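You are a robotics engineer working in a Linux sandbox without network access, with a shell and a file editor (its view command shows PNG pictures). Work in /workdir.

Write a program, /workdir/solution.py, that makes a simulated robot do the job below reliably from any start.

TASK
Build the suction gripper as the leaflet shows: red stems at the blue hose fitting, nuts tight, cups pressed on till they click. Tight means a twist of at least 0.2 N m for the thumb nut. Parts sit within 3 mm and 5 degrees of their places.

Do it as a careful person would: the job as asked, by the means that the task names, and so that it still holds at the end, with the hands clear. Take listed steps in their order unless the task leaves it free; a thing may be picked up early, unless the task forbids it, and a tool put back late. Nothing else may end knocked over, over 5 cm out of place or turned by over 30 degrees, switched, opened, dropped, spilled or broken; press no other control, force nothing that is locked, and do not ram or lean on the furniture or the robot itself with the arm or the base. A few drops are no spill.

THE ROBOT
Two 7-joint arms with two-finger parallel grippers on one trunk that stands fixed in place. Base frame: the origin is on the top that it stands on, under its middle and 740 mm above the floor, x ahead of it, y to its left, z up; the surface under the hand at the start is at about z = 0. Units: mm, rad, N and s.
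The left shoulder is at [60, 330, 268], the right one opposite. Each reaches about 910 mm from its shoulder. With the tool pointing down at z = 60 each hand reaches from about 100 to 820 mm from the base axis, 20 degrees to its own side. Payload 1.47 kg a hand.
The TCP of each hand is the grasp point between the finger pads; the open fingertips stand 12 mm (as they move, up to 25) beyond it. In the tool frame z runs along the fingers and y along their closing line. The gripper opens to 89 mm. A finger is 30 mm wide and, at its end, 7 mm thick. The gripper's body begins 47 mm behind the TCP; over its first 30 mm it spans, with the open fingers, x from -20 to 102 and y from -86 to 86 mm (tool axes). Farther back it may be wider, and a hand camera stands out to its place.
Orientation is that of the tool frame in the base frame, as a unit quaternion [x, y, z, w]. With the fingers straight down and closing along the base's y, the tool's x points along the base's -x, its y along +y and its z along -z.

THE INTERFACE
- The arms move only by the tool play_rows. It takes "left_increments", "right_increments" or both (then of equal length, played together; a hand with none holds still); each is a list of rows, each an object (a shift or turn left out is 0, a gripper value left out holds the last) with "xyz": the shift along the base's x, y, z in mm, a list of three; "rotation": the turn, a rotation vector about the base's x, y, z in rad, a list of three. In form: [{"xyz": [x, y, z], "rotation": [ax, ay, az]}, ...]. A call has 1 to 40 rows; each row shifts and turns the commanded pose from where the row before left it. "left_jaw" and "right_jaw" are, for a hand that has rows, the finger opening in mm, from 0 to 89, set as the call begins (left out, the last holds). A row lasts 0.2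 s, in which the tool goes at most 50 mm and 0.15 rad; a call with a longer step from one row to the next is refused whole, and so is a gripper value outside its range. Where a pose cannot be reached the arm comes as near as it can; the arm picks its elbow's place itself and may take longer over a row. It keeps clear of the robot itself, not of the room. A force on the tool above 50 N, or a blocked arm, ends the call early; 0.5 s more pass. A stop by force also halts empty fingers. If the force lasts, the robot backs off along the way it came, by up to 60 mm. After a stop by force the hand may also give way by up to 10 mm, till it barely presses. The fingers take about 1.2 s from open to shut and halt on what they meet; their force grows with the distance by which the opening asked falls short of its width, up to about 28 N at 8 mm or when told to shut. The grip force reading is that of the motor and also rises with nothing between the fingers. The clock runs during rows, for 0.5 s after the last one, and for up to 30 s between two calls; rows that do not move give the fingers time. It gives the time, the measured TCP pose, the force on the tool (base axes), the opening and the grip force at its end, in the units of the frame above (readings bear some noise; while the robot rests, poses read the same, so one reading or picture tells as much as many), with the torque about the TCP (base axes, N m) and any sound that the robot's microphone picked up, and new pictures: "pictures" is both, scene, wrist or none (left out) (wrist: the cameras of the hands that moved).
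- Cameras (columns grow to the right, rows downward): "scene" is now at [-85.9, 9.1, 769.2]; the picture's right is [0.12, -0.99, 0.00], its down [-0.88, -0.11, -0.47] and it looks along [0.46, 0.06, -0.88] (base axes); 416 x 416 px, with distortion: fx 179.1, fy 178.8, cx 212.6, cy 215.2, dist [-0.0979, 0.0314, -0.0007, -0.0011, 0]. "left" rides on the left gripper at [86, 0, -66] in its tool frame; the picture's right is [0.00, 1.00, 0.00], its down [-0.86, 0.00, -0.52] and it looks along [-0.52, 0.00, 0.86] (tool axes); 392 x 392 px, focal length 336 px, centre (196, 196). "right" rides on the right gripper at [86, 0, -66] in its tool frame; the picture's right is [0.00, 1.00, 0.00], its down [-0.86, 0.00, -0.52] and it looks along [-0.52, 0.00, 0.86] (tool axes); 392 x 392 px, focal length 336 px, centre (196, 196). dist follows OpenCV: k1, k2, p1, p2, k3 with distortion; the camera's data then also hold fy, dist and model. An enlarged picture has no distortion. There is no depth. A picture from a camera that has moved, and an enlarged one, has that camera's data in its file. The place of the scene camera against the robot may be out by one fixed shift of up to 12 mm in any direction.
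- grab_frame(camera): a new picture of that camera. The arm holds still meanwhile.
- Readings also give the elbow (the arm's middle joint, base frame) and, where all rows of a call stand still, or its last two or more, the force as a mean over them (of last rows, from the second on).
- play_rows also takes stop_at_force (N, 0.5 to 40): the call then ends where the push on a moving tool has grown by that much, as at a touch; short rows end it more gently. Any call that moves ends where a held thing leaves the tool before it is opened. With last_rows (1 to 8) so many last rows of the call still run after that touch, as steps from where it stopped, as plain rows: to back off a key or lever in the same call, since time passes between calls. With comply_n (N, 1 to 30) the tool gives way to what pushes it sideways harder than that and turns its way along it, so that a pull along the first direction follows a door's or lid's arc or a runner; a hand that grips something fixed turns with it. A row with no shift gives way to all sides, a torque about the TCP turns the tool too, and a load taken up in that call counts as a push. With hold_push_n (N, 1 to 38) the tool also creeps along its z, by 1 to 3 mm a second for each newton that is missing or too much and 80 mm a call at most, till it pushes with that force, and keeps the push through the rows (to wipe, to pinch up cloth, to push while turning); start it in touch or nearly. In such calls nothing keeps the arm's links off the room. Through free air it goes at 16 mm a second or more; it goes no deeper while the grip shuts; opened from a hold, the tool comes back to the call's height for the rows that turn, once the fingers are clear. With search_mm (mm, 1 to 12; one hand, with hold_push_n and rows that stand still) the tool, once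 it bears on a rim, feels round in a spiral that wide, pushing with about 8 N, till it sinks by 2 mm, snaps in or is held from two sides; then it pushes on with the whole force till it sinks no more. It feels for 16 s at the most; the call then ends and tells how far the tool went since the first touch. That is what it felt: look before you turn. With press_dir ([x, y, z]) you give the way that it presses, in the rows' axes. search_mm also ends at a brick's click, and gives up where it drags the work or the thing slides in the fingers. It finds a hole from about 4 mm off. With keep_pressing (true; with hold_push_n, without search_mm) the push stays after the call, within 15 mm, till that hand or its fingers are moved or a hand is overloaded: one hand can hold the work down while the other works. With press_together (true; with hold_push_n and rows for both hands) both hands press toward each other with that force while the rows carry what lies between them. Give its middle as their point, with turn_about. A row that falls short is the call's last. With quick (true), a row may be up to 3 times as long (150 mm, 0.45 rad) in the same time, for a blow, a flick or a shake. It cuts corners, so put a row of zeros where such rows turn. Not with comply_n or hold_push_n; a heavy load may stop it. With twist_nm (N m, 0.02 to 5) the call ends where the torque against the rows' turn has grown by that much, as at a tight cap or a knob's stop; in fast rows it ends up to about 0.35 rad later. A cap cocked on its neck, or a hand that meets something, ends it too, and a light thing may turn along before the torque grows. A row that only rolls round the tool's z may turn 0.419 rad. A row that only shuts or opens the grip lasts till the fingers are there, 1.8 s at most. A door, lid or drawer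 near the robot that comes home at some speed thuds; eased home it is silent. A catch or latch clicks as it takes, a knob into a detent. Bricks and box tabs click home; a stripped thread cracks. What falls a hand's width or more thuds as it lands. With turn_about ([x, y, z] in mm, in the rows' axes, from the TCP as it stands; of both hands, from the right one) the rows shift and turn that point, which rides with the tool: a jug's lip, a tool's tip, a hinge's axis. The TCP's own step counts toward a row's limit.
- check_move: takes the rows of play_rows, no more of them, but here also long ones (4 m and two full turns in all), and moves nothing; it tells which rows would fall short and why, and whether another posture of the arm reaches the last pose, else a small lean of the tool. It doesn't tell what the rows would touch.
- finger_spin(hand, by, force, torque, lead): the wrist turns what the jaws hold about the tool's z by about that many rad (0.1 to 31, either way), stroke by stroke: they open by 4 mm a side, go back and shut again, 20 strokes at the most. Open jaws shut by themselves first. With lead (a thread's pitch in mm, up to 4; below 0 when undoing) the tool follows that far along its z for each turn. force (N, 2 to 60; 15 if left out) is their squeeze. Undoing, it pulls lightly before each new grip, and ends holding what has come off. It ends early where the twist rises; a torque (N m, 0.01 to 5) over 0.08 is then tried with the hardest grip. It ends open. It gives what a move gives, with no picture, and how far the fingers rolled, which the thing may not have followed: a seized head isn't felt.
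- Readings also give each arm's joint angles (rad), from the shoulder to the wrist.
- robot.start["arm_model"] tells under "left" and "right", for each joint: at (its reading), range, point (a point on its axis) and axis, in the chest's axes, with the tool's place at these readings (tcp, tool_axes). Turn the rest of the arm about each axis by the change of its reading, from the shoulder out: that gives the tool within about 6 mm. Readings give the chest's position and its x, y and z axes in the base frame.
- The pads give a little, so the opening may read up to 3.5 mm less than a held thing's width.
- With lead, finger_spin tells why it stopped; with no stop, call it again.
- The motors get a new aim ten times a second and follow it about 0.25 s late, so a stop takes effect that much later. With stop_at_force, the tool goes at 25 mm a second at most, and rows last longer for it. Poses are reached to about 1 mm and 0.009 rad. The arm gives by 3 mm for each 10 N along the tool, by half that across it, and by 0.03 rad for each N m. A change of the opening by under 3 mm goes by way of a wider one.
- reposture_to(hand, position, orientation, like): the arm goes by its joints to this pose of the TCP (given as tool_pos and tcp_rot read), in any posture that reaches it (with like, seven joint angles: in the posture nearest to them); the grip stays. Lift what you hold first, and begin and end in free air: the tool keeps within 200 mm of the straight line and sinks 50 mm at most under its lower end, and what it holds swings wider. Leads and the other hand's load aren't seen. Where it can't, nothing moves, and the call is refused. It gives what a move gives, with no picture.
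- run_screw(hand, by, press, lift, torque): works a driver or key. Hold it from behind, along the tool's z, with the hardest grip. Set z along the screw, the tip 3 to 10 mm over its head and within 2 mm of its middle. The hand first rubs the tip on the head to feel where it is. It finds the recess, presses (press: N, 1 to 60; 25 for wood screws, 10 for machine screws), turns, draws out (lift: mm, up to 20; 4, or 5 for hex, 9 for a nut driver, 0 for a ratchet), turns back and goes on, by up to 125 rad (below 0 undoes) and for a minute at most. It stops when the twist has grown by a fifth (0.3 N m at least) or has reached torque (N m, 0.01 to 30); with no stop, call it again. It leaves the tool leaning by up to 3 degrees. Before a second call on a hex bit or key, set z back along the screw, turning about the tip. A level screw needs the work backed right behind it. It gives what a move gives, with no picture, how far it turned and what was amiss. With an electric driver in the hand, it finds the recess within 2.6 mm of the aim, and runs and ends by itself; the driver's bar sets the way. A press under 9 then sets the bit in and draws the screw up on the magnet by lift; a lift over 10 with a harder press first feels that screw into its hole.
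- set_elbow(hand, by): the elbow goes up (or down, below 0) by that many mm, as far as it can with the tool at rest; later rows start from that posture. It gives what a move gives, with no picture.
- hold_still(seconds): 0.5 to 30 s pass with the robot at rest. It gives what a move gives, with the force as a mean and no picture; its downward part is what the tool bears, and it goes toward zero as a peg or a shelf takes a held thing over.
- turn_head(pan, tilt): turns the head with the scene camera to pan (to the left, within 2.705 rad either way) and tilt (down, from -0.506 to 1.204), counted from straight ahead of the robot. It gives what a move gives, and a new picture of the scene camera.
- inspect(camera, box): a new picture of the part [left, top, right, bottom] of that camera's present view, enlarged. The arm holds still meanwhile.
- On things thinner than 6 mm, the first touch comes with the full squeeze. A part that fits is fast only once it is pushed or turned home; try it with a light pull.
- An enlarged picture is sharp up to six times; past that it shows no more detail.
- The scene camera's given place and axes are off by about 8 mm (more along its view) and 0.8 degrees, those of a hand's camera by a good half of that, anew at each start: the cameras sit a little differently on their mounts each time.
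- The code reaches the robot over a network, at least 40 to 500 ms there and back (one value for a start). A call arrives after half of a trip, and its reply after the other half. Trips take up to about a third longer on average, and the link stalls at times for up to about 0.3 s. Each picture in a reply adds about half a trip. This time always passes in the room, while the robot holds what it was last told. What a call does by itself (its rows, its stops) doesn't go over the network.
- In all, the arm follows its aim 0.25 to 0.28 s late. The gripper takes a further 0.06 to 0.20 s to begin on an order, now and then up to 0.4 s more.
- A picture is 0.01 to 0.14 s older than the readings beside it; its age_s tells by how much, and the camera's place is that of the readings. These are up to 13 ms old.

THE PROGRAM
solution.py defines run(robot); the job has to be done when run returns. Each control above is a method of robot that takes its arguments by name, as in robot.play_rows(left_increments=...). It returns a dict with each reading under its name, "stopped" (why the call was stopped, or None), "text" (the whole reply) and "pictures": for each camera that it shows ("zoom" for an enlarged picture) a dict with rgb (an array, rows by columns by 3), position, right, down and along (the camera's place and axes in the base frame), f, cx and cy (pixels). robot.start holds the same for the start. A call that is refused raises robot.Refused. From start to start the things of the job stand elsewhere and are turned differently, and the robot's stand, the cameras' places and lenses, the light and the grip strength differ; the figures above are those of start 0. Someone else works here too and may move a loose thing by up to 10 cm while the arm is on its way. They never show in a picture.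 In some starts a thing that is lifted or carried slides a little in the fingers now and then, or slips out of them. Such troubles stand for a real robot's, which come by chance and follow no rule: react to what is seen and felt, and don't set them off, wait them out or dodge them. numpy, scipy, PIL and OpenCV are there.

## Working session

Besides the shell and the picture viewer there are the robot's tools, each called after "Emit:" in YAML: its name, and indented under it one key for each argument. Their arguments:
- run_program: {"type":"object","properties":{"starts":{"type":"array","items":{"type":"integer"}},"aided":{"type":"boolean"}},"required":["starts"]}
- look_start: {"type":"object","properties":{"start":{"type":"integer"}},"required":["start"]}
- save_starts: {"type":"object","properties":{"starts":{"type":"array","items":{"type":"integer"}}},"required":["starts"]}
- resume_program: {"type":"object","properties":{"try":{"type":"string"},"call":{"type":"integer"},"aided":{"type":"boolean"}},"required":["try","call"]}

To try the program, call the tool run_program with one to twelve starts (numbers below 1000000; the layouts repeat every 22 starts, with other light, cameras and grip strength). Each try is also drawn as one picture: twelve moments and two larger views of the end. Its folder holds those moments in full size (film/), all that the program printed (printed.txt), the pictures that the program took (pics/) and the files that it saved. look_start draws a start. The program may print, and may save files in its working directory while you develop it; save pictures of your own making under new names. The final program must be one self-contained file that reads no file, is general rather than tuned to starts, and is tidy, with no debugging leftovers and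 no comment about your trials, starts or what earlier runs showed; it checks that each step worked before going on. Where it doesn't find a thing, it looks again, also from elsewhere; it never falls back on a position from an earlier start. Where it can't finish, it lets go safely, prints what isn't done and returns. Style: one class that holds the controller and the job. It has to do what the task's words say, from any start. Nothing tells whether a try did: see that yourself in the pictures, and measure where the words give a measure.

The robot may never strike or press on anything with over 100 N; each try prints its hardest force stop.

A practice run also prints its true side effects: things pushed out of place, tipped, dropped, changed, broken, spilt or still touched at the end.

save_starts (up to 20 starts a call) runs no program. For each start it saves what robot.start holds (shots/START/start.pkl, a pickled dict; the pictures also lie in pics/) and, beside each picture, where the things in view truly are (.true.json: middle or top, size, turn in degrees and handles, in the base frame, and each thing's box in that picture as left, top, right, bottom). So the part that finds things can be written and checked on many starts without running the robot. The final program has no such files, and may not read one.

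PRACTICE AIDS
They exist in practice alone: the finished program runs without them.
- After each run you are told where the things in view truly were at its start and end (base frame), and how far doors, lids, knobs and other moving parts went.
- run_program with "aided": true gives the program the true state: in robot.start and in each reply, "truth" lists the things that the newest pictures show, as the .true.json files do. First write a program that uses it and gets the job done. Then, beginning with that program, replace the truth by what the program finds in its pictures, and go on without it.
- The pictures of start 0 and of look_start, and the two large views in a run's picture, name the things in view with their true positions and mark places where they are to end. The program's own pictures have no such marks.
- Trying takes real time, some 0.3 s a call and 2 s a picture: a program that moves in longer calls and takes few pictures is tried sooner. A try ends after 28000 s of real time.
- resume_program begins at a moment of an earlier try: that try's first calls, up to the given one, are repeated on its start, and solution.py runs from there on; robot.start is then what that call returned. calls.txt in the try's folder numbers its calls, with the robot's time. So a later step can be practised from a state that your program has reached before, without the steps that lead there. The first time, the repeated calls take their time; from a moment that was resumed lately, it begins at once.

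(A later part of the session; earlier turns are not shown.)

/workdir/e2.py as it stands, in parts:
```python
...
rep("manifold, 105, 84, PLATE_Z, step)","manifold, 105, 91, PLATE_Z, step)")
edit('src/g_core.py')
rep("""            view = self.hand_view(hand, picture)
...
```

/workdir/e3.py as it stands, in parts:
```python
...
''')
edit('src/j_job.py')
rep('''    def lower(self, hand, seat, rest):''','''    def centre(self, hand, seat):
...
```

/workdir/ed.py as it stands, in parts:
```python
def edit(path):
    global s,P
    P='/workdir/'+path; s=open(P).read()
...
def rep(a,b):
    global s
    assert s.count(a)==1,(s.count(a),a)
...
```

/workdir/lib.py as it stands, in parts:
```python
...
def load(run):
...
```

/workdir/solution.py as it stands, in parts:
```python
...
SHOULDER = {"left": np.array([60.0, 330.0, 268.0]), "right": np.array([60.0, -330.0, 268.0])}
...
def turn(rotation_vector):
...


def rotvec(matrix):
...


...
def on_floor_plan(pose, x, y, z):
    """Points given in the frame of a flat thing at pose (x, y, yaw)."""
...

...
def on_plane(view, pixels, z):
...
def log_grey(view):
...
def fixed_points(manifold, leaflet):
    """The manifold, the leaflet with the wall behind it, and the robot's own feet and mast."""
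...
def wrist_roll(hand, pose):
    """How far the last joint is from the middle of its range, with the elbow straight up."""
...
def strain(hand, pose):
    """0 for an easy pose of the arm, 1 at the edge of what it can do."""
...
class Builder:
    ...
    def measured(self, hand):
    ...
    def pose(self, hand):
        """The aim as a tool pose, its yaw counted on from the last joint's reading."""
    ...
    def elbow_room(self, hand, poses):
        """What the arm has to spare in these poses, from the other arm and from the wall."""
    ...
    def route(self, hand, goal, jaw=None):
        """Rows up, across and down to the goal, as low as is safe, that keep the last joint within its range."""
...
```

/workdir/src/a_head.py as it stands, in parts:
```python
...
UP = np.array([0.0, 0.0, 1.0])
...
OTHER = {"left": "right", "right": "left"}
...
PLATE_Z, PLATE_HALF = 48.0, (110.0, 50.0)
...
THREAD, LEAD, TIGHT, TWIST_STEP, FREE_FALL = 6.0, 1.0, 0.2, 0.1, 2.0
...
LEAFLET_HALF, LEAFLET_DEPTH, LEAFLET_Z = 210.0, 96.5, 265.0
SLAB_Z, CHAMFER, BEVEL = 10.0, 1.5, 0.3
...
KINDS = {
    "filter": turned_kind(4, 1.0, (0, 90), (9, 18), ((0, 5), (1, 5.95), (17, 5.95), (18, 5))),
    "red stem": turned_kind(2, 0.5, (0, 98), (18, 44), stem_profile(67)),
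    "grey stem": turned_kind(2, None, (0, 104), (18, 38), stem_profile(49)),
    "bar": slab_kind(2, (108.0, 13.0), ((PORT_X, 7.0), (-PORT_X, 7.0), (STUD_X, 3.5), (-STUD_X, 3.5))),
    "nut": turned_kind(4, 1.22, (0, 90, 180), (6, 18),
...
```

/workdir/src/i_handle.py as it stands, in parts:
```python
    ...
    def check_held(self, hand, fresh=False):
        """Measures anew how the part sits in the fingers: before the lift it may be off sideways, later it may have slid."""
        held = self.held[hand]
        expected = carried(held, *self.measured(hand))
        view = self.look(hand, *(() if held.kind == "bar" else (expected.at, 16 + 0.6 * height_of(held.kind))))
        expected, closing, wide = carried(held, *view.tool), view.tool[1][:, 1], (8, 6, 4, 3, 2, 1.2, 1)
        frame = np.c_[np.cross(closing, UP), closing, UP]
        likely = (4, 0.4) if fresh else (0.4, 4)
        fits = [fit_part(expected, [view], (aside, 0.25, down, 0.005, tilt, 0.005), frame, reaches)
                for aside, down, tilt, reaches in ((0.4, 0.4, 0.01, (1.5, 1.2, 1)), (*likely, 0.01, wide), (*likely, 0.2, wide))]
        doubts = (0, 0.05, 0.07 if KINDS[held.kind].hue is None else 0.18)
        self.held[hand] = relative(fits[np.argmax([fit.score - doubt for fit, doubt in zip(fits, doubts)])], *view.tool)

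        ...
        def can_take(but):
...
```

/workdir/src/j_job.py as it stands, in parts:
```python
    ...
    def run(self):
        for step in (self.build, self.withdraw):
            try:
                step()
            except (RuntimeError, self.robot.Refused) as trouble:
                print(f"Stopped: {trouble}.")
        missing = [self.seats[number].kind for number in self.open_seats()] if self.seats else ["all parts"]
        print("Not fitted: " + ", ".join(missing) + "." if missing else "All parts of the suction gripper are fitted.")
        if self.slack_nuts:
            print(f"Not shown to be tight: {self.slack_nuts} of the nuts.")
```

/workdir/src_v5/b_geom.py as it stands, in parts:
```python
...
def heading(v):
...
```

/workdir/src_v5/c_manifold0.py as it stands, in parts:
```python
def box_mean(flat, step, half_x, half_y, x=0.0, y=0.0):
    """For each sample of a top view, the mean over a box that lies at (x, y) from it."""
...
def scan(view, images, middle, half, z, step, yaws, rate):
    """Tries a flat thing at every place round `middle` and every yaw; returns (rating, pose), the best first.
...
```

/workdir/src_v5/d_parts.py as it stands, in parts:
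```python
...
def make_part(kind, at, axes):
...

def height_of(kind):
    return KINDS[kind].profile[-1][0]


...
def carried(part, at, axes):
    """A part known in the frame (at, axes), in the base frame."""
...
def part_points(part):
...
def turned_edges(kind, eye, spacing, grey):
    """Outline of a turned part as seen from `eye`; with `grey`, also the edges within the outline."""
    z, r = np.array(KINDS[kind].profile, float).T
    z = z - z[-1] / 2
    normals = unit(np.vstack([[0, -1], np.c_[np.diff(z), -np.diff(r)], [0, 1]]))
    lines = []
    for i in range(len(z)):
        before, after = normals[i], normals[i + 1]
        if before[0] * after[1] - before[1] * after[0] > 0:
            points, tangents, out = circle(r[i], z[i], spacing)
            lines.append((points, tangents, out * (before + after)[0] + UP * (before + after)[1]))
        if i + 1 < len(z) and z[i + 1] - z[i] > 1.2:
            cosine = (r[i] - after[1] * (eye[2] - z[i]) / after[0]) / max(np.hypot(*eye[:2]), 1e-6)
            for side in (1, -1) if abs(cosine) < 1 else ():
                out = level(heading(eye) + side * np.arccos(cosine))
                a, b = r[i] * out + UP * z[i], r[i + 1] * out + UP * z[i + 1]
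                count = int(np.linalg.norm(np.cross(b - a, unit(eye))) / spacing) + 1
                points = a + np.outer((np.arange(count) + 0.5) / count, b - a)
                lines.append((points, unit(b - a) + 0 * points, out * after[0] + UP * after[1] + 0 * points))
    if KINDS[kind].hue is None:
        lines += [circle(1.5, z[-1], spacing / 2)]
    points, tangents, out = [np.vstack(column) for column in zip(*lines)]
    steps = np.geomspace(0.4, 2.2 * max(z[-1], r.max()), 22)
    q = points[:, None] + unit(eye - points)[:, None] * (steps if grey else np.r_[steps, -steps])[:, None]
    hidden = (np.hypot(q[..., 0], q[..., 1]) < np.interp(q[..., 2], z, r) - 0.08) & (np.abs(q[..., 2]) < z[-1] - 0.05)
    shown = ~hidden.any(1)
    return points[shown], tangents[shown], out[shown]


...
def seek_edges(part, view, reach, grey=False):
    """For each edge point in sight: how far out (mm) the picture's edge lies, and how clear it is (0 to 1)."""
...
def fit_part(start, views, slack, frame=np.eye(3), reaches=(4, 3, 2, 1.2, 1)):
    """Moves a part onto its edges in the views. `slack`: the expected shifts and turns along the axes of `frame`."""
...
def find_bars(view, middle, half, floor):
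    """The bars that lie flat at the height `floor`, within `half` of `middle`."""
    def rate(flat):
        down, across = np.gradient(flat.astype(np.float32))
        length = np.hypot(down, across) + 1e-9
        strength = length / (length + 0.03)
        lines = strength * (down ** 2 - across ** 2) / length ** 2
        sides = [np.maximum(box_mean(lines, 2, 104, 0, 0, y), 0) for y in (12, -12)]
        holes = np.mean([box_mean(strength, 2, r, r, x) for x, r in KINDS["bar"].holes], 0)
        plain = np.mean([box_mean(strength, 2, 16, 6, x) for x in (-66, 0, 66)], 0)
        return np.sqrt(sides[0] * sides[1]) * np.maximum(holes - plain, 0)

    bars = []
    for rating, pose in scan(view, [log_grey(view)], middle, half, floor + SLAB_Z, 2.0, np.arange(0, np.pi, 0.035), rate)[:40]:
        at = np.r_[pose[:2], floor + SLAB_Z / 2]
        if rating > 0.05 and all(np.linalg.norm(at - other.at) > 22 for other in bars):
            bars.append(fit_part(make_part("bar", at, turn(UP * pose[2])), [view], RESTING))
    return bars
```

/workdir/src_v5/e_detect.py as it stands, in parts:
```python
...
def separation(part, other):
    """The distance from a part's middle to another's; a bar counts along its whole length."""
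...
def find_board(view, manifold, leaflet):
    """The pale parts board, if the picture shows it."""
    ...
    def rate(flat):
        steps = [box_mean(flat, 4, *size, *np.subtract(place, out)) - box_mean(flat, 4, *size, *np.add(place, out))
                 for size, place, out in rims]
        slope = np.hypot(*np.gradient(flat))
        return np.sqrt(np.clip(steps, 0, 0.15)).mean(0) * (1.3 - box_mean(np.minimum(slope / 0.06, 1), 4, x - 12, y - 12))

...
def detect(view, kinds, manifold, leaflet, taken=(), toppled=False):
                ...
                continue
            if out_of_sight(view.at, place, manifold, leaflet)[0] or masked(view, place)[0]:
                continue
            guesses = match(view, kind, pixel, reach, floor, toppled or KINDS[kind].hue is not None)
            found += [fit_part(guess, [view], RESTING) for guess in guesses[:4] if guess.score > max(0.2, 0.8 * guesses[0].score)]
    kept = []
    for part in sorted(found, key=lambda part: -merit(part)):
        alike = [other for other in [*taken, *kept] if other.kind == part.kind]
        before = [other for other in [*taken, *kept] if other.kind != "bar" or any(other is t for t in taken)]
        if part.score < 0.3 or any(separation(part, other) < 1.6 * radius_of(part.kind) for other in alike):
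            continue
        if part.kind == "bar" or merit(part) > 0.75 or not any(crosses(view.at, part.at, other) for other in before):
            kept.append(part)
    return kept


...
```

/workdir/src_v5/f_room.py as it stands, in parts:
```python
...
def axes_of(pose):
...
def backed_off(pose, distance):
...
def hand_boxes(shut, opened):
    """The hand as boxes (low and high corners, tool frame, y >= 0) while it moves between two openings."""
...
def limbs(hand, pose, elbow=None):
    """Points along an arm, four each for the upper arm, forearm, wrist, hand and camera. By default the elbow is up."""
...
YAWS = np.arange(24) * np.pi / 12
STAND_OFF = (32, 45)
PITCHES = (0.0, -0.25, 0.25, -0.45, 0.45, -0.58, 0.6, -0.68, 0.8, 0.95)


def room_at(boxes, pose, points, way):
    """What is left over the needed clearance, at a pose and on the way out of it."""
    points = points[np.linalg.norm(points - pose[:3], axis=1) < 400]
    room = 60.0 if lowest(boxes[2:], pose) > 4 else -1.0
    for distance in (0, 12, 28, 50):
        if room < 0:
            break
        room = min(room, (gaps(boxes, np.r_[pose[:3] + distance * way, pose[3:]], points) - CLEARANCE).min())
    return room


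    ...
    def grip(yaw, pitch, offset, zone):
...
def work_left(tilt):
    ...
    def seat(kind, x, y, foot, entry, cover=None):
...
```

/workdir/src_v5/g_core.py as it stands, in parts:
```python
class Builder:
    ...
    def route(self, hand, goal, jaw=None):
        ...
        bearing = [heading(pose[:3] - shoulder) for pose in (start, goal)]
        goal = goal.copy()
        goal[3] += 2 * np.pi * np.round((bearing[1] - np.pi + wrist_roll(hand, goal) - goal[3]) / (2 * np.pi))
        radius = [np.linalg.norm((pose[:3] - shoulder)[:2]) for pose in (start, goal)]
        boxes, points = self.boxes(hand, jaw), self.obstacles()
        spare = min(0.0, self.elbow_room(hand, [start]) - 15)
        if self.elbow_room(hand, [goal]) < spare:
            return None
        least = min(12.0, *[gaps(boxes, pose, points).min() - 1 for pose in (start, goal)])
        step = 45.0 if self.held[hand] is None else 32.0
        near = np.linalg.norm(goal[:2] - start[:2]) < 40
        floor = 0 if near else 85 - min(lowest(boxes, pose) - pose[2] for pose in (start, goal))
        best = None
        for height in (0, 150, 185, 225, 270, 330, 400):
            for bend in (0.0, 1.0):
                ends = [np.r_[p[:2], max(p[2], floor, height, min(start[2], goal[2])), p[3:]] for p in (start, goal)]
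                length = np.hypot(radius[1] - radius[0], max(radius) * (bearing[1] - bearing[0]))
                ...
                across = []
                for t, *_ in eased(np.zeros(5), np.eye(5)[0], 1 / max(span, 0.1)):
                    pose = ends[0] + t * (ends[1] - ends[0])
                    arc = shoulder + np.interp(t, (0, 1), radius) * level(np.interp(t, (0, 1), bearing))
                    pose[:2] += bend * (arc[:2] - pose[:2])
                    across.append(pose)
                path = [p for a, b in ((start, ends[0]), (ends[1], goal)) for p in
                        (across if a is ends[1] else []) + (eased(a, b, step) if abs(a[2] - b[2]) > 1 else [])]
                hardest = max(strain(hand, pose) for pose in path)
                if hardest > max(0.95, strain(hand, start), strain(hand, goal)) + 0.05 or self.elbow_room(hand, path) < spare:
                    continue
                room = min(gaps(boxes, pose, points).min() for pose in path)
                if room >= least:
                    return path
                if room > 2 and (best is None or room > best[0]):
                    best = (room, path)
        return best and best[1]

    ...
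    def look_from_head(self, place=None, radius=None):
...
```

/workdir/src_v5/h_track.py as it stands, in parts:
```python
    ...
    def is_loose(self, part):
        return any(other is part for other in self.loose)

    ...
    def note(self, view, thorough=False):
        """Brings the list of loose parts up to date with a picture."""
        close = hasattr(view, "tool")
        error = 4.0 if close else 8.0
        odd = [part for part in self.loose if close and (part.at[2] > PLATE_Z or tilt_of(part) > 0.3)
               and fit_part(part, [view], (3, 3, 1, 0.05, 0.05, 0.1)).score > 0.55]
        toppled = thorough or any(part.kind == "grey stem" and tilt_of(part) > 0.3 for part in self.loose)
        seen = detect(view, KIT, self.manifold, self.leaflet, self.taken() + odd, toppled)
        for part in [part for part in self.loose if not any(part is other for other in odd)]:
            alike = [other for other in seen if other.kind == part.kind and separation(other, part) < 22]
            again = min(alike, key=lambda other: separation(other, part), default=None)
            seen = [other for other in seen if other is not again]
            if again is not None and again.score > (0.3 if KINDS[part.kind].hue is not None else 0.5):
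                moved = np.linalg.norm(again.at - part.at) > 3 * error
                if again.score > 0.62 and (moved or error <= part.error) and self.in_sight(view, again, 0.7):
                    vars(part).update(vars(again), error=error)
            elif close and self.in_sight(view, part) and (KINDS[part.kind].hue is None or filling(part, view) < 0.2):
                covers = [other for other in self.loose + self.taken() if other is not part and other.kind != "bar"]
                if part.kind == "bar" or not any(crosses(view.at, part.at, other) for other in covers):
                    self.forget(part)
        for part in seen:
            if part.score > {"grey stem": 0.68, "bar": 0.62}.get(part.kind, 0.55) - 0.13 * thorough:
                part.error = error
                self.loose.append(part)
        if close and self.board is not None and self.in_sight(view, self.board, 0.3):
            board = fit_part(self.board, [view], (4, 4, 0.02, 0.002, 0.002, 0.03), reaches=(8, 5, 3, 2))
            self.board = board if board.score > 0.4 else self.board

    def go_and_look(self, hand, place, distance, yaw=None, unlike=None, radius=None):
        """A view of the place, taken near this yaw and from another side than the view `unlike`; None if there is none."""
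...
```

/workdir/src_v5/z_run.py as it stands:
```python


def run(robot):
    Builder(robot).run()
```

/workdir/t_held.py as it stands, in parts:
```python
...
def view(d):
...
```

```bash
cd /workdir && cat runs/032_start18/log.txt | cut -c1-250
```

```text
 865 1429.5  nut 11 left yaw 145.0
 868 1433.8  undone -140.0
 869 1435.8    > play_rows {'twist_nm': 0.1, 'left_jaw': 21.8} | stopped in row 6 (left hand): the torque grew by the amount asked | F [0.1, 0.6, 0.7] M [-0.01, 0.02, -0.12] w 25.2 z 102.6
 870 1435.8  snug 161.0
 873 1444.4     Mz -0.06 28.0
 874 1445.7     Mz 0.2 28.3
 875 1446.9     Mz 0.19 28.1
 876 1448.2     Mz 0.14 28.4
 877 1450.2     Mz 0.11 28.0
 878 1451.5     Mz 0.3 27.6
 879 1452.9     Mz 0.23 27.6
 880 1454.3     Mz 0.17 27.6
 881 1455.7     Mz 0.29 28.2
 882 1455.7  twist True 131.0
 884 1457.8  open 131.0
 894 1471.3  nut 13 left yaw -97.0
 897 1476.1  undone -23.0
 898 1478.1    > play_rows {'twist_nm': 0.1, 'left_jaw': 21.8} | stopped in row 6 (left hand): the torque grew by the amount asked | F [0.2, 0.8, -0.1] M [-0.01, 0.01, -0.05] w 25.0 z 102.4
 899 1478.1  snug -79.0
 902 1487.2     Mz -0.03 27.9
 903 1488.4     Mz 0.17 28.5
 904 1489.7     Mz 0.13 27.9
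 905 1491.0     Mz 0.12 28.0
 906 1492.2     Mz 0.2 28.2
 907 1493.4     Mz 0.26 28.1
 908 1494.7     Mz 0.28 27.5
 909 1496.0     Mz 0.33 28.2
 910 1496.0  twist True -105.0
 912 1497.5  open -105.0
 929 1522.4  nut 12 right yaw -10.0
 932 1527.0  undone 61.0
 933 1528.8    > play_rows {'twist_nm': 0.1, 'right_jaw': 21.8} | stopped in row 6 (right hand): the torque grew by the amount asked | F [0.2, 1.1, 0.4] M [0.06, -0.1, -0.06] w 24.8 z 101.7
 934 1528.8  snug 6.0
 937 1535.8     Mz 0.06 27.2
 938 1537.1     Mz 0.16 28.0
 939 1538.4     Mz 0.16 27.7
 940 1539.6     Mz 0.33 27.7
 941 1540.9     Mz 0.38 27.9
 942 1540.9  twist True -16.0
 944 1542.1  open -16.0
 950 1549.5  travel failed right [271.91 283.95 147.16   4.45   0.  ] strain 0.66
 950 1549.5  travel failed right [271.91 283.95 147.16   4.19   0.  ] strain 0.66
 950 1549.5  travel failed right [271.91 283.95 147.16   4.71   0.  ] strain 0.66
 950 1549.5  travel failed right [ 279.51 -125.51  320.     -4.39    0.  ] strain 0.00
 950 1549.5  travel failed right [ 307.6  -160.61  320.     -4.54    0.  ] strain 0.00
 950 1549.5  travel failed right [ 420.18 -156.01  320.     -4.69    0.  ] strain 0.00
 950 1549.5  travel failed right [ 330.13 -199.51  320.     -4.69    0.  ] strain 0.00
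 950 1549.5  travel failed right [ 510.22 -112.52  350.     -4.69    0.  ] strain 0.00
 950 1549.5  travel failed right [ 346.6  -241.34  320.     -4.84    0.  ] strain 0.00
 950 1549.5  travel failed right [ 442.13 -211.79  320.     -4.84    0.  ] strain 0.00
 950 1549.5  travel failed right [ 390.13 -104.14  320.     -4.54    0.  ] strain 0.00
 950 1549.5  travel failed right [ 356.63 -285.17  320.     -4.99    0.  ] strain 0.00
 950 1549.5  travel failed right [ 537.67 -182.24  350.     -4.84    0.  ] strain 0.00
 950 1549.5  travel failed right [ 455.51 -270.22  320.     -4.99    0.  ] strain 0.00
 950 1549.5  travel failed right [ 360.   -330.    320.     -5.14    0.  ] strain 0.00
 950 1549.5  travel failed right [ 554.39 -255.28  350.     -4.99    0.  ] strain 0.00
 950 1549.5  travel failed right [ 460.   -330.    320.     -5.14    0.  ] strain 0.00
 950 1549.5  travel failed right [ 356.63 -374.83  320.     -5.29    0.  ] strain 0.00
 950 1549.5  travel failed right [ 455.51 -389.78  320.     -5.29    0.  ] strain 0.00
 950 1549.5  travel failed right [ 346.6  -418.66  320.     -5.44    0.  ] strain 0.00
 950 1549.5  travel failed right [ 560.   -330.    350.     -5.14    0.  ] strain 0.00
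 950 1549.5  travel failed right [ 330.13 -460.49  320.     -5.59    0.  ] strain 0.00
 950 1549.5  travel failed right [ 442.13 -448.21  320.     -5.44    0.  ] strain 0.00
 959 1562.2  nut 10 left yaw -69.0
 962 1567.0  undone 5.0
 963 1569.4    > play_rows {'twist_nm': 0.1, 'left_jaw': 21.8} | stopped in row 6 (left hand): the torque grew by the amount asked | F [0.1, -0.6, 1.0] M [-0.03, 0.06, -0.03] w 25.6 z 101.5
 964 1569.4  snug -45.0
 967 1578.0     Mz -0.06 28.1
 968 1579.3     Mz 0.08 27.5
 969 1580.5     Mz 0.09 27.9
 970 1581.8     Mz 0.21 27.7
 971 1583.0     Mz 0.27 28.0
 972 1584.2     Mz 0.27 27.8
 973 1585.5     Mz 0.33 28.4
 974 1586.8     Mz 0.4 28.0
 975 1586.8  twist True -76.0
 977 1589.0  open -76.0
 978 1621.8    > finger_spin {'hand': 'left', 'by': 1.0, 'force': 60, 'torque': 0.5} | fingers rolled: 0.995 strokes: 3 | F [0.1, -0.7, -0.7] M [0.02, -0.04, -0.01] w 38.1 z 101.0
 979 1621.8  spin 0.5 -83.0 
 980 1645.6    > finger_spin {'hand': 'left', 'by': 1.0, 'force': 60, 'torque': 0.7} | fingers rolled: 0.995 strokes: 2 | F [0.6, 0.0, -0.3] M [-0.03, 0.02, 0.01] w 38.5 z 100.2
 981 1645.6  spin 0.7 -83.0 
 982 1648.6    > finger_spin {'hand': 'left', 'by': 1.0, 'force': 60, 'torque': 1.0} | fingers rolled: 0.0 strokes: 0 stopped: the arm has no room for the strokes | F [-1.7, 0.4, 0.9] M [-0.03, -0.16, -0.12] w 25.6 z 100.2
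 983 1648.6  spin 1.0 -83.0 
```

```bash
cd /workdir && cat offl.py; cat > t_park.py <<'E'
import pickle,numpy as np
exec(open('lib.py').read())
exec(open('solution.py').read().split('BLOB=')[0])
D=pickle.load(open('runs/032_start18/dev.pkl','rb'))
st=pickle.loads([v for k,v in D['states'].items() if k[0]=='end'][0])
b=Builder.__new__(Builder); vars(b).update({k:v for k,v in st.items() if k!='n'})
b.fixed=fixed_points(b.manifold,b.leaflet)
for j in D['joints']:
    if 942<=j[0]<=958: print(j[0],j[1],j[2][:2],j[3][:3])
j=[j for j in D['joints'] if j[0]<=950][-1]
for h,x in zip(SHOULDER,j[2:4]):
    b.readings[h+'_tool_pos'],b.readings[h+'_elbow'],b.readings[h+'_joint angles'],b.readings[h+'_tcp_rot']=x
    b.aim[h]=b.measured(h); print(h,b.pose(h),strain(h,b.pose(h)),wrist_roll(h,b.pose(h)),b.elbow_room(h,[b.pose(h)]))
for goal in ([360,-330,320,-5.14,0],[271.91,283.95,147.16,4.45,0]):
    goal=np.array(goal,float); print(b.elbow_room('right',[goal]), b.route('right',goal) is not None)
E
python t_park.py
```

```text
from lib import *
class Fake:
    Refused=KeyError
    def __init__(s,r): s.start=r
def builder(run,key=None):
    D=pickle.load(open(glob.glob('runs/%s/dev.pkl'%run)[0],'rb'))
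    ks=[k for k in D['states'] if key is None or k[1]==key]
    d=pickle.loads(D['states'][ks[-1]]); r=d.pop('readings'); d.pop('n')
    b=Builder(Fake(r)); vars(b).update(d); b.fixed=fixed_points(b.manifold,b.leaflet); b.seats=seats_on(b.manifold)
    return b
943 play_rows ([279.1, 535.1, 320.1], [-119.6, 392.2, 498.6]) ([272.1, 95.4, 101.9], [356.3, -306.2, 243.7], [-0.091, 1.689, 1.843, 2.068, -1.545, 1.868, -2.662])
945 play_rows ([279.1, 535.1, 320.1], [-119.6, 392.2, 498.6]) ([272.1, 95.5, 101.9], [356.3, -306.2, 243.7], [-0.091, 1.689, 1.843, 2.068, -1.545, 1.868, -2.662])
946 play_rows ([279.1, 535.1, 320.1], [-119.6, 392.2, 498.6]) ([271.6, 95.4, 114.1], [354.8, -303.1, 254.3], [-0.084, 1.67, 1.864, 2.059, -1.518, 1.876, -2.658])
947 play_rows ([279.1, 535.1, 320.1], [-119.6, 392.2, 498.6]) ([271.5, 95.4, 147.0], [358.6, -297.5, 269.5], [-0.059, 1.627, 1.929, 2.023, -1.459, 1.918, -2.653])
949 play_rows ([210.0, 590.7, 319.9], [-161.2, 436.9, 436.7]) ([271.5, 95.3, 147.0], [358.6, -297.5, 269.5], [-0.059, 1.627, 1.929, 2.023, -1.459, 1.918, -2.653])
950 set_elbow ([210.3, 590.4, 319.4], [-149.9, 382.9, 476.2]) ([271.8, 95.2, 147.1], [358.6, -297.5, 269.5], [-0.059, 1.627, 1.929, 2.023, -1.459, 1.918, -2.653])
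952 play_rows ([244.5, 416.0, 223.2], [-150.3, 521.2, 359.1]) ([271.7, 95.2, 147.1], [358.6, -297.5, 269.5], [-0.059, 1.627, 1.929, 2.023, -1.459, 1.918, -2.653])
953 set_elbow ([244.0, 416.3, 222.2], [-180.9, 385.7, 435.2]) ([271.7, 95.2, 147.1], [358.6, -297.5, 269.5], [-0.059, 1.627, 1.929, 2.023, -1.459, 1.918, -2.653])
954 play_rows ([270.5, 284.0, 147.1], [-76.0, 528.8, 444.4]) ([271.7, 95.2, 147.0], [358.6, -297.5, 269.5], [-0.059, 1.627, 1.929, 2.023, -1.459, 1.916, -2.653])
955 set_elbow ([270.9, 283.9, 147.4], [-111.2, 447.0, 482.8]) ([271.8, 95.2, 147.0], [358.6, -297.5, 269.5], [-0.059, 1.627, 1.929, 2.023, -1.459, 1.918, -2.653])
956 play_rows ([271.8, 283.9, 111.6], [-89.2, 452.1, 494.3]) ([271.6, 95.2, 147.1], [358.6, -297.5, 269.5], [-0.059, 1.627, 1.929, 2.023, -1.459, 1.916, -2.653])
957 play_rows ([272.1, 284.0, 103.1], [-79.1, 466.5, 492.4]) ([271.7, 95.2, 147.1], [358.6, -297.5, 269.5], [-0.059, 1.627, 1.929, 2.023, -1.459, 1.916, -2.653])
958 play_rows ([272.4, 284.2, 102.2], [-78.1, 473.7, 489.0]) ([271.7, 95.2, 147.1], [358.6, -297.5, 269.5], [-0.059, 1.627, 1.929, 2.023, -1.459, 1.916, -2.653])
left [210.3  590.4  319.4   -1.44   0.  ] 0.0 0.6527422159585452 122.61678825726233
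right [271.8   95.2  147.1    1.48   0.  ] 0.7834242792028674 -2.7659106373224374 182.7979308148308
291.0258619548416 False
91.67512482743064 False
```

```bash
cd /workdir && cat > t_roll.py <<'E'
from lib import *
class Fake:
    Refused=KeyError
    def __init__(s,r): s.start=r
def unw(b,h):
    p=b.pose(h); return p[3]-heading(p[:3]-150*axes_of(p)[:,2]-SHOULDER[h])+np.pi
for f in sorted(glob.glob('shots/*/start.pkl'),key=lambda f:int(f.split('/')[1])):
    s=pickle.load(open(f,'rb')); b=Builder(Fake(s))
    print(f.split('/')[1],[(np.round(b.pose(h)[:3]).tolist(),round(float(unw(b,h)),2)) for h in SHOULDER])
for f in sorted(glob.glob('runs/02[78]*/dev.pkl')):
    D=pickle.load(open(f,'rb')); m=[]
    for j in D['joints'][40:]:
        for h,x in zip(SHOULDER,j[2:4]):
            b.readings[h+'_tool_pos'],b.readings[h+'_elbow'],b.readings[h+'_joint angles'],b.readings[h+'_tcp_rot']=x
            b.aim[h]=b.measured(h); m.append(abs(unw(b,h)))
    print(f,round(max(m),2))
E
cat lib.py | head -20; python t_roll.py
```

```text
import glob,pickle,json,time,sys
from PIL import Image
exec(compile(''.join(open(f).read() for f in sorted(glob.glob('src/[a-y]_*.py'))),'solution.py','exec'))
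np.set_printoptions(precision=2,suppress=True,linewidth=200)
def toview(l):
    v=Record(**l); v.rgb=l['rgb'].astype(np.float32); v.cache={}; return v
def grid(ims,out='v/a.png',cols=4,size=392):
    rows=(len(ims)+cols-1)//cols
    im=Image.new('RGB',(cols*size,rows*size))
    for i,a in enumerate(ims): im.paste(Image.fromarray(np.clip(a,0,255).astype(np.uint8)).resize((size,size),Image.LANCZOS),((i%cols)*size,(i//cols)*size))
    im.save(out)
def draw(view,parts,scale=1):
    im=cv2.resize(np.clip(view.rgb,0,255).astype(np.uint8),None,fx=scale,fy=scale,interpolation=cv2.INTER_CUBIC)
    for p in parts:
        for u,v in (project(view,edges_of(p,view,1.0)[0])+.5)*scale-.5: cv2.circle(im,(int(round(u)),int(round(v))),0 if scale<2 else 1,(0,255,0),-1)
        u,v=project(view,p.at)*scale; cv2.putText(im,'%s %.2f'%(p.kind[:3],p.score),(int(u)+10,int(v)-12),0,.4*max(1,scale*.6),(255,0,255))
    return im
def show(p): return '%s %s tilt %.1f az %.0f sc %.2f'%(p.kind,p.at.round(1),np.degrees(np.arccos(np.clip(p.axes[2,2],-1,1))),np.degrees(heading(p.axes[:,0 if p.kind=='bar' else 2])),p.score)
def load(run):
    D=pickle.load(open(glob.glob('runs/%s*/dev.pkl'%run)[0],'rb')); V=[]
0 [([495.0, 421.0, 300.0], 2.94), ([389.0, -48.0, 302.0], 2.43)]
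1 [([390.0, -32.0, 326.0], -2.31), ([186.0, -710.0, 326.0], -1.89)]
2 [([442.0, 418.0, 335.0], 2.92), ([461.0, -40.0, 341.0], 2.52)]
3 [([437.0, 468.0, 282.0], 2.79), ([389.0, 48.0, 284.0], 2.29)]
4 [([386.0, 63.0, 330.0], -2.46), ([349.0, -304.0, 372.0], 3.05)]
5 [([382.0, 463.0, 356.0], 2.75), ([391.0, 12.0, 382.0], 2.34)]
6 [([425.0, 182.0, 274.0], -2.76), ([433.0, -163.0, 273.0], 2.72)]
7 [([452.0, 425.0, 373.0], 2.9), ([388.0, -54.0, 322.0], 2.44)]
8 [([353.0, 534.0, 382.0], 2.53), ([387.0, 57.0, 307.0], 2.27)]
9 [([462.0, -15.0, 359.0], -2.43), ([384.0, -402.0, 368.0], -2.92)]
10 [([376.0, 270.0, 306.0], -2.95), ([528.0, -84.0, 275.0], 2.66)]
11 [([462.0, 24.0, 301.0], -2.49), ([466.0, -450.0, 296.0], -2.85)]
12 [([383.0, 259.0, 339.0], -2.93), ([383.0, -82.0, 290.0], 2.49)]
13 [([417.0, 200.0, 293.0], -2.79), ([372.0, -122.0, 356.0], 2.55)]
14 [([368.0, 545.0, 372.0], 2.53), ([392.0, 4.0, 382.0], 2.35)]
15 [([414.0, 490.0, 323.0], 2.72), ([388.0, 51.0, 280.0], 2.28)]
16 [([368.0, 479.0, 355.0], 2.69), ([390.0, 37.0, 310.0], 2.3)]
17 [([379.0, 98.0, 304.0], -2.51), ([393.0, -244.0, 290.0], 2.89)]
18 [([317.0, 452.0, 373.0], 2.7), ([387.0, 62.0, 353.0], 2.27)]
19 [([382.0, 85.0, 285.0], -2.49), ([390.0, -312.0, 302.0], 3.09)]
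runs/027_start13/dev.pkl 2.71
runs/027_start15/dev.pkl 2.75
runs/027_start2/dev.pkl 2.5
runs/027_start3/dev.pkl 2.48
runs/028_start0/dev.pkl 2.5
runs/028_start1/dev.pkl 2.55
runs/028_start10/dev.pkl 2.58
runs/028_start11/dev.pkl 2.73
runs/028_start17/dev.pkl 2.74
runs/028_start18/dev.pkl 2.5
runs/028_start19/dev.pkl 2.5
runs/028_start4/dev.pkl 2.47
```

```bash
cd /workdir && python - <<'E'
exec(open('ed.py').read())
edit('src/g_core.py')
rep('''        least = min(12.0,''','''        wound_up = abs(start[3] - bearing[0] + np.pi) > 3.0
        bearable = 1.3 if wound_up else max(0.95, strain(hand, start), strain(hand, goal)) + 0.05
        least = min(12.0,''')
rep('''                hardest = max(strain(hand, pose) for pose in path)
                if hardest > max(0.95, strain(hand, start), strain(hand, goal)) + 0.05 or self.elbow_room(hand, path) < spare:
''','''                if max(strain(hand, pose) for pose in path) > bearable or self.elbow_room(hand, path) < spare:
''')
edit('src/j_job.py')
rep("except (RuntimeError, self.robot.Refused) as trouble:","except Exception as trouble:")
E
python mk.py 028_start18 858 x_n.py && python t_park.py | tail -2; python build.py src/z_run.py; awk 'length>120{print FILENAME": "FNR": "length": "$0}' src/*.py; python -m pyflakes solution.py 2>&1 | head
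```

```text
2106 lines
291.0258619548416 True
91.67512482743064 True
1982 lines
src/a_head.py: 51: 121:     return Record(count=count, hue=hue, tilts=np.radians(tilts), grip=grip, width=2 * radius, profile=profile, half=None)
src/c_manifold0.py: 36: 126:     rating, pose = scan(view, (log_grey(view), blue), middle, half, PLATE_Z - 5, 4.0, np.arange(-np.pi, np.pi, 0.06), rate)[0]
src/d_parts.py: 136: 124:     for pose, lean, boxes in ((manifold, 0, plate), (leaflet, slope, [((0, -LEAFLET_HALF, -40), (90, LEAFLET_HALF, 285))])):
src/d_parts.py: 281: 122:         field = (slope / length) ** 2 * length / (length + 0.025) if KINDS[kind].hue is None else -slope / (length + 0.08)
src/d_parts.py: 340: 127:     for rating, pose in scan(view, [log_grey(view)], middle, half, floor + SLAB_Z, 2.0, np.arange(0, np.pi, 0.035), rate)[:40]:
src/e_detect.py: 35: 122:         return np.sqrt(np.clip(steps, 0, 0.15)).mean(0) * (1.3 - box_mean(np.minimum(slope / 0.06, 1), 4, x - 12, y - 12))
src/e_detect.py: 47: 122:     """The heights of what a part seen at this pixel may rest on: the manifold's plate, a bar on it, or else the bench."""
src/e_detect.py: 62: 122:             corners = on_plane(view, np.array([[0.2, 0.25], [0.8, 0.25], [0.2, 0.8], [0.8, 0.8]]) * len(view.rgb), SLAB_Z)
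src/e_detect.py: 78: 130:             found += [fit_part(guess, [view], RESTING) for guess in guesses[:4] if guess.score > max(0.2, 0.8 * guesses[0].score)]
src/e_detect.py: 102: 121:         inner = [edges.borne for edges in (seek_edges(fit, view, 1.5, grey=True) for view in views) if edges is not None]
src/f_room.py: 191: 135:                 return 0.06 * abs(offset) + abs(pitch) + 0.2 * max(0.0, min(high - low - 2.5, 11) - covered), pose + [0, 0, rise, 0, 0]
src/f_room.py: 228: 127:             ways.append((work_left(rest) + 8 * amiss + 0.35 * drop + 0.5 * abs(pitch) + 6 * max(0, -0.45 - pitch, pitch - 0.9),
src/f_room.py: 243: 123:         part = make_part(kind, on_floor_plan(manifold, x, y, PLATE_Z + foot + height_of(kind) / 2), turn(UP * manifold[2]))
src/f_room.py: 249: 125:     seats += [seat(stems[i], i * PORT_X, j * ROW_Y, 0, height_of("filter") - PORT_DEPTH, 8 + k % 2) for k, (i, j) in corners]
src/g_core.py: 63: 124:         if not (stopped or pushing) and (np.linalg.norm(now - at) > 12 or np.linalg.norm(rotvec(now_axes @ axes.T)) > 0.08):
src/g_core.py: 90: 122:         """Brings a point of the tool frame to its place at `goal` from the side `way`, righting the error as it comes."""
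src/g_core.py: 123: 121:         return np.vstack([self.fixed] + [part_points(part) for part in parts if not any(part is other for other in but)])
src/g_core.py: 223: 128:         busy = np.vstack([on_floor_plan(self.manifold, 0, 0, np.array([150, 300, 450])), *(limbs(other, pose) for pose in way)])
src/g_core.py: 325: 121:         sightings = [(*self.hand_view(hand, picture).tool, k, ray) for picture, rims in shots for k, ray in rims.items()]
src/h_track.py: 12: 127:         self.board = find_board(self.look_from_head(on_floor_plan(self.manifold, 280, 0, 0), 300), self.manifold, self.leaflet)
src/h_track.py: 23: 122:         return [*self.fitted.values(), *(carried(part, *self.measured(hand)) for hand, part in self.held.items() if part)]
src/h_track.py: 66: 123:         """A view of the place, taken near this yaw and from another side than the view `unlike`; None if there is none."""
src/h_track.py: 118: 126:             places = [on_floor_plan(self.manifold, side * x, y, 0) for k, x in enumerate((230, 460, 0, -230, -460, 660, -660))
src/h_track.py: 153: 139:             view = self.go_and_look(hand, part.at, distance, yaw, unlike) or self.go_and_look(OTHER[hand], part.at, distance, None, unlike)
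src/i_handle.py: 4: 123:         """The ways to take a part, the best first; `direct` ones go straight to the seat, the others back to the bench."""
src/i_handle.py: 49: 121:         return self.reach(grip.hand, backed_off(grip.pose, STAND_OFF[part.kind.endswith("stem")]), grip.jaw, [grip.pose])
src/i_handle.py: 82: 126:         self.glide(hand, backed_off(self.pose(hand), STAND_OFF[part.kind.endswith("stem")] + 50 * (part.at[2] > PLATE_Z)), 15)
src/i_handle.py: 86: 125:         """Measures anew how the part sits in the fingers: before the lift it may be off sideways, later it may have slid."""
src/i_handle.py: 94: 129:                 for aside, down, tilt, reaches in ((0.4, 0.4, 0.01, (1.5, 1.2, 1)), (*likely, 0.01, wide), (*likely, 0.2, wide))]
src/i_handle.py: 119: 135:         for (cost, place), (extra, pitch, height), yaw in product(sorted(options, key=lambda option: option[0])[:50], ways, YAWS[::2]):
src/i_handle.py: 127: 126:             if all(np.linalg.norm(place[:2] - other) > 45 for other in self.cluttered) and low.query(footprint)[0].min() > 22:
src/i_handle.py: 186: 121:         return next((other for other in near if can_take([other])), min(near, key=lambda other: separation(other, part)))
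src/i_handle.py: 189: 122:         """Takes a part for this seat, first moving and turning it, or what is in its way, as needed. Returns the hand."""
src/j_job.py: 13: 151:             cost = 2 * effort ** 2 + 12 * max(0, effort - 0.9) + 0.1 * abs(roll - wrist_roll(hand, self.pose(hand))) + abs(roll) * (seat.kind == "nut")
src/j_job.py: 15: 130:                 room = room_at(hand_boxes(width, width + 9), pose + [0, 0, FREE_FALL * (seat.kind == "filter"), 0, 0], points, UP)
src/j_job.py: 103: 129:         """With the hardest grip, turns a snug nut on in short steps. Returns whether it twice bore well over the twist asked."""
src/j_job.py: 114: 122:         """Starts the held nut on its thread, runs it down stroke by stroke and twists it. Returns whether it is tight."""
python3.13: No module named pyflakes
```

```bash
cd /workdir && cp -r src src_v6 && cp solution.py /tmp/before.py && python - <<'E'
exec(open('ed.py').read())
edit('src/a_head.py')
rep("width=2 * radius, profile=profile, half=None)","width=2 * radius,\n                  profile=profile, half=None)")
edit('src/c_manifold0.py')
rep("    rating, pose = scan(view, (log_grey(view), blue), middle, half, PLATE_Z - 5, 4.0, np.arange(-np.pi, np.pi, 0.06), rate)[0]",
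"    yaws = np.arange(-np.pi, np.pi, 0.06)\n    rating, pose = scan(view, (log_grey(view), blue), middle, half, PLATE_Z - 5, 4.0, yaws, rate)[0]")
edit('src/d_parts.py')
rep("    for pose, lean, boxes in ((manifold, 0, plate), (leaflet, slope, [((0, -LEAFLET_HALF, -40), (90, LEAFLET_HALF, 285))])):",
"    sheet = [((0, -LEAFLET_HALF, -40), (90, LEAFLET_HALF, 285))]\n    for pose, lean, boxes in ((manifold, 0, plate), (leaflet, slope, sheet)):")
rep("        field = (slope / length) ** 2 * length / (length + 0.025) if KINDS[kind].hue is None else -slope / (length + 0.08)",
"        if KINDS[kind].hue is None:\n            field = (slope / length) ** 2 * length / (length + 0.025)\n        else:\n            field = -slope / (length + 0.08)")
rep("    bars = []\n    for rating, pose in scan(view, [log_grey(view)], middle, half, floor + SLAB_Z, 2.0, np.arange(0, np.pi, 0.035), rate)[:40]:",
"    bars, yaws = [], np.arange(0, np.pi, 0.035)\n    for rating, pose in scan(view, [log_grey(view)], middle, half, floor + SLAB_Z, 2.0, yaws, rate)[:40]:")
edit('src/e_detect.py')
rep("        slope = np.hypot(*np.gradient(flat))\n        return np.sqrt(np.clip(steps, 0, 0.15)).mean(0) * (1.3 - box_mean(np.minimum(slope / 0.06, 1), 4, x - 12, y - 12))",
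"        busy = box_mean(np.minimum(np.hypot(*np.gradient(flat)) / 0.06, 1), 4, x - 12, y - 12)\n        return np.sqrt(np.clip(steps, 0, 0.15)).mean(0) * (1.3 - busy)")
rep("may rest on: the manifold's plate, a bar on it, or else the bench.","may rest on: the manifold's plate, a bar, or else the bench.")
rep("            corners = on_plane(view, np.array([[0.2, 0.25], [0.8, 0.25], [0.2, 0.8], [0.8, 0.8]]) * len(view.rgb), SLAB_Z)",
"            frame = np.array([[0.2, 0.25], [0.8, 0.25], [0.2, 0.8], [0.8, 0.8]]) * len(view.rgb)\n            corners = on_plane(view, frame, SLAB_Z)")
rep("for guess in guesses[:4] if guess.score > max(0.2,","for guess in guesses[:4]\n                      if guess.score > max(0.2,")
rep("        inner = [edges.borne for edges in (seek_edges(fit, view, 1.5, grey=True) for view in views) if edges is not None]",
"        inner = [edges.borne for edges in (seek_edges(fit, view, 1.5, grey=True) for view in views)\n                 if edges is not None]")
edit('src/f_room.py')
rep("                return 0.06 * abs(offset) + abs(pitch) + 0.2 * max(0.0, min(high - low - 2.5, 11) - covered), pose + [0, 0, rise, 0, 0]",
"                bare = max(0.0, min(high - low - 2.5, 11) - covered)\n                return 0.06 * abs(offset) + abs(pitch) + 0.2 * bare, pose + [0, 0, rise, 0, 0]")
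rep("            ways.append((work_left(rest) + 8 * amiss + 0.35 * drop + 0.5 * abs(pitch) + 6 * max(0, -0.45 - pitch, pitch - 0.9),\n                         pitch, height + drop))",
"            steep = max(0, -0.45 - pitch, pitch - 0.9)\n            cost = work_left(rest) + 8 * amiss + 0.35 * drop + 0.5 * abs(pitch) + 6 * steep\n            ways.append((cost, pitch, height + drop))")
rep("        part = make_part(kind, on_floor_plan(manifold, x, y, PLATE_Z + foot + height_of(kind) / 2), turn(UP * manifold[2]))",
"        at = on_floor_plan(manifold, x, y, PLATE_Z + foot + height_of(kind) / 2)\n        part = make_part(kind, at, turn(UP * manifold[2]))")
rep("PORT_DEPTH, 8 + k % 2) for k, (i, j) in corners]","PORT_DEPTH, 8 + k % 2)\n              for k, (i, j) in corners]")
edit('src/g_core.py')
rep("        if not (stopped or pushing) and (np.linalg.norm(now - at) > 12 or np.linalg.norm(rotvec(now_axes @ axes.T)) > 0.08):",
"        astray = np.linalg.norm(now - at) > 12 or np.linalg.norm(rotvec(now_axes @ axes.T)) > 0.08\n        if astray and not (stopped or pushing):")
rep("from the side `way`, righting the error as it comes.","from the side `way`, righting the error on the way.")
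rep("Brings a point of the tool frame to its place at `goal` from the side `way`, righting the error on the way.","Brings a point of the tool frame to its place at `goal` from the side `way`, righting errors as it comes.")
rep("        return np.vstack([self.fixed] + [part_points(part) for part in parts if not any(part is other for other in but)])",
"        return np.vstack([self.fixed] + [part_points(part) for part in parts if not is_among(part, but)])")
rep("        busy = np.vstack([on_floor_plan(self.manifold, 0, 0, np.array([150, 300, 450])), *(limbs(other, pose) for pose in way)])",
"        over_work = on_floor_plan(self.manifold, 0, 0, np.array([150, 300, 450]))\n        busy = np.vstack([over_work, *(limbs(other, pose) for pose in way)])")
rep("tool, k, ray) for picture, rims in shots for k, ray in rims.items()]","tool, k, ray)\n                     for picture, rims in shots for k, ray in rims.items()]")
edit('src/d_parts.py')
rep("def height_of(kind):","def is_among(part, parts):\n    return any(other is part for other in parts)\n\n\ndef height_of(kind):")
edit('src/e_detect.py')
rep("or any(other is t for t in taken)]","or is_among(other, taken)]")
edit('src/h_track.py')
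rep("        self.board = find_board(self.look_from_head(on_floor_plan(self.manifold, 280, 0, 0), 300), self.manifold, self.leaflet)",
"        view = self.look_from_head(on_floor_plan(self.manifold, 280, 0, 0), 300)\n        self.board = find_board(view, self.manifold, self.leaflet)")
rep("        return [*self.fitted.values(), *(carried(part, *self.measured(hand)) for hand, part in self.held.items() if part)]",
"        in_hand = [carried(part, *self.measured(hand)) for hand, part in self.held.items() if part]\n        return [*self.fitted.values(), *in_hand]")
rep("        return any(other is part for other in self.loose)","        return is_among(part, self.loose)")
rep("if not any(part is other for other in odd)]:","if not is_among(part, odd)]:")
rep("A view of the place, taken near this yaw and from another side than the view `unlike`; None if there is none.","A view of the place, taken near this yaw and from another side than the view `unlike`, or else None.")
rep("""            places = [on_floor_plan(self.manifold, side * x, y, 0) for k, x in enumerate((230, 460, 0, -230, -460, 660, -660))
                      for y in rows[::(1, -1)[k % 2]]]""","""            places = [on_floor_plan(self.manifold, side * x, y, 0)
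                      for k, x in enumerate((230, 460, 0, -230, -460, 660, -660)) for y in rows[::(1, -1)[k % 2]]]""")
rep("            view = self.go_and_look(hand, part.at, distance, yaw, unlike) or self.go_and_look(OTHER[hand], part.at, distance, None, unlike)",
"            view = (self.go_and_look(hand, part.at, distance, yaw, unlike)\n                    or self.go_and_look(OTHER[hand], part.at, distance, None, unlike))")
edit('src/f_room.py')
rep("STAND_OFF = (32, 45)\n","")
rep("def room_at(",'''def stand_off(kind):
    """How far before its grip the hand stops, and how far it lifts the part at first."""
    return 45 if kind.endswith("stem") else 32


def room_at(''')
edit('src/i_handle.py')
rep("`direct` ones go straight to the seat, the others back to the bench.","`direct` ones go to the seat, the others back to the bench.")
rep('backed_off(grip.pose, STAND_OFF[part.kind.endswith("stem")])','backed_off(grip.pose, stand_off(part.kind))')
rep('STAND_OFF[part.kind.endswith("stem")] + 50','stand_off(part.kind) + 50')
rep("Measures anew how the part sits in the fingers: before the lift it may be off sideways, later it may have slid.","Measures how the part sits in the fingers: before the lift it may be off sideways, later it may slide.")
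rep("""        fits = [fit_part(expected, [view], (aside, 0.25, down, 0.005, tilt, 0.005), frame, reaches)
                for aside, down, tilt, reaches in ((0.4, 0.4, 0.01, (1.5, 1.2, 1)), (*likely, 0.01, wide), (*likely, 0.2, wide))]""",
"""        cases = ((0.4, 0.4, 0.01, (1.5, 1.2, 1)), (*likely, 0.01, wide), (*likely, 0.2, wide))
        fits = [fit_part(expected, [view], (aside, 0.25, down, 0.005, tilt, 0.005), frame, reaches)
                for aside, down, tilt, reaches in cases]""")
rep("        for (cost, place), (extra, pitch, height), yaw in product(sorted(options, key=lambda option: option[0])[:50], ways, YAWS[::2]):",
"        options.sort(key=lambda option: option[0])\n        for (cost, place), (extra, pitch, height), yaw in product(options[:50], ways, YAWS[::2]):")
rep("""            if all(np.linalg.norm(place[:2] - other) > 45 for other in self.cluttered) and low.query(footprint)[0].min() > 22:
                if room_at(boxes, pose, points, UP) > 10:
                    yield pose, place""","""            if all(np.linalg.norm(place[:2] - other) > 45 for other in self.cluttered):
                if low.query(footprint)[0].min() > 22 and room_at(boxes, pose, points, UP) > 10:
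                    yield pose, place""")
rep("        return next((other for other in near if can_take([other])), min(near, key=lambda other: separation(other, part)))",
"        nearest = min(near, key=lambda other: separation(other, part))\n        return next((other for other in near if can_take([other])), nearest)")
rep("Takes a part for this seat, first moving and turning it, or what is in its way, as needed. Returns the hand.","Takes a part for this seat, first turning it up or clearing its way as needed. Returns the hand.")
edit('src/j_job.py')
rep("""            cost = 2 * effort ** 2 + 12 * max(0, effort - 0.9) + 0.1 * abs(roll - wrist_roll(hand, self.pose(hand))) + abs(roll) * (seat.kind == "nut")""",
"""            swing = abs(roll - wrist_roll(hand, self.pose(hand)))
            cost = 2 * effort ** 2 + 12 * max(0, effort - 0.9) + 0.1 * swing + abs(roll) * (seat.kind == "nut")""")
rep("""                room = room_at(hand_boxes(width, width + 9), pose + [0, 0, FREE_FALL * (seat.kind == "filter"), 0, 0], points, UP)""",
"""                release = pose + [0, 0, FREE_FALL * (seat.kind == "filter"), 0, 0]
                room = room_at(hand_boxes(width, width + 9), release, points, UP)""")
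rep("With the hardest grip, turns a snug nut on in short steps. Returns whether it twice bore well over the twist asked.","Turns a snug nut on in short steps, gripping hard. Returns whether it twice bore well over TIGHT.")
rep("Starts the held nut on its thread, runs it down stroke by stroke and twists it. Returns whether it is tight.","Starts the held nut on its thread, runs it down in strokes and twists it. Returns whether it is tight.")
E
python build.py src/z_run.py; awk 'length>120{print FILENAME": "FNR": "length": "$0}' src/*.py
python - <<'E'
import ast,re,builtins,symtable
src=open('/workdir/solution.py').read(); t=ast.parse(src)
defs=[n.name for n in ast.walk(t) if isinstance(n,(ast.FunctionDef,ast.ClassDef))]
top=[x.id for n in t.body if isinstance(n,ast.Assign) for tt in n.targets for x in ast.walk(tt) if isinstance(x,ast.Name)]
imp=[(a.asname or a.name) for n in t.body if isinstance(n,(ast.Import,ast.ImportFrom)) for a in n.names]
print('unused:',[d for d in set(defs+top+imp) if len(re.findall(r'\b%s\b'%d,src))<2])
print('attrs once:',[a for a in set(re.findall(r'self\.(\w+)',src)) if len(re.findall(r'\b%s\b'%a,src))<2])
known=set(defs+top+imp)|set(dir(builtins))
def walk(s):
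    for y in s.get_symbols():
        if y.is_global() and y.is_referenced() and y.get_name() not in known: print('undefined',s.get_name(),y.get_name())
        if s.get_type()=='function' and y.is_local() and not y.is_referenced() and not y.get_name().startswith(('_','.')) and y.get_name()!='self':
            if not any(y.get_name() in [z.get_name() for z in c.get_symbols()] for c in s.get_children()): print('unused local',s.get_name(),y.get_name())
    for c in s.get_children(): walk(c)
walk(symtable.symtable(src,'s','exec'))
E
diff /tmp/before.py solution.py | grep -c '^>' ; grep -n "#" solution.py
```

```text
2014 lines
unused: ['__init__']
attrs once: []
undefined top kind
unused local port_places manifold
unused local find_leaflet manifold
unused local find_leaflet rate
unused local rate pose
unused local masked eye
unused local seek_edges places
unused local seek_edges aside
unused local seek_edges image
unused local rate lines
unused local floors_at view
unused local floors_at pixel
unused local block_points rim
unused local clear_of_bases part
unused local seats_on seat
unused local seats_on stems
unused local roll axis
unused local obstacles but
unused local route floor
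unused local route height
unused local travel leg
unused local make_room roll
unused local forget part
unused local views_in_search side
unused local views_in_search rows
unused local track_down views
unused local grips fitting
unused local grips relay
unused local grips total
unused local fitting_costs held
unused local check_held frame
78
22:# ---------------------------------------------------------------------------- the robot
31:PAST_THE_LOAD = (0.28, -0.22, 0.934)  # a line of sight, in the camera's axes, that a held part leaves free
33:# ---------------------------------------------------------------------------- the kit
34:# The manifold's x runs towards the hose fitting. Heights on the manifold count from the top of its plate.
81:# ---------------------------------------------------------------------------- geometry
169:# ---------------------------------------------------------------------------- seeing the manifold
306:# ---------------------------------------------------------------------------- the parts' shapes
307:# A part is a record of its kind, the place of its middle and its axes (z runs from its foot to its top).
463:# ---------------------------------------------------------------------------- seeing the parts
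789:# ---------------------------------------------------------------------------- room for the hand
790:# A tool pose is (x, y, z, yaw, pitch), see tool_axes. Obstacles are clouds of points.
937:# ---------------------------------------------------------------------------- ways to hold a part
1070:    # ------------------------------------------------------------------------ readings and rows
1172:    # ------------------------------------------------------------------------ getting about
1297:    # ------------------------------------------------------------------------ cameras
1339:    # ------------------------------------------------------------------------ finding the work
1405:    # ------------------------------------------------------------------------ keeping track of the loose parts
1561:    # ------------------------------------------------------------------------ taking and setting down
1781:    # ------------------------------------------------------------------------ putting the parts in
1931:    # ------------------------------------------------------------------------ checking the work
1955:    # ------------------------------------------------------------------------ the job
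```

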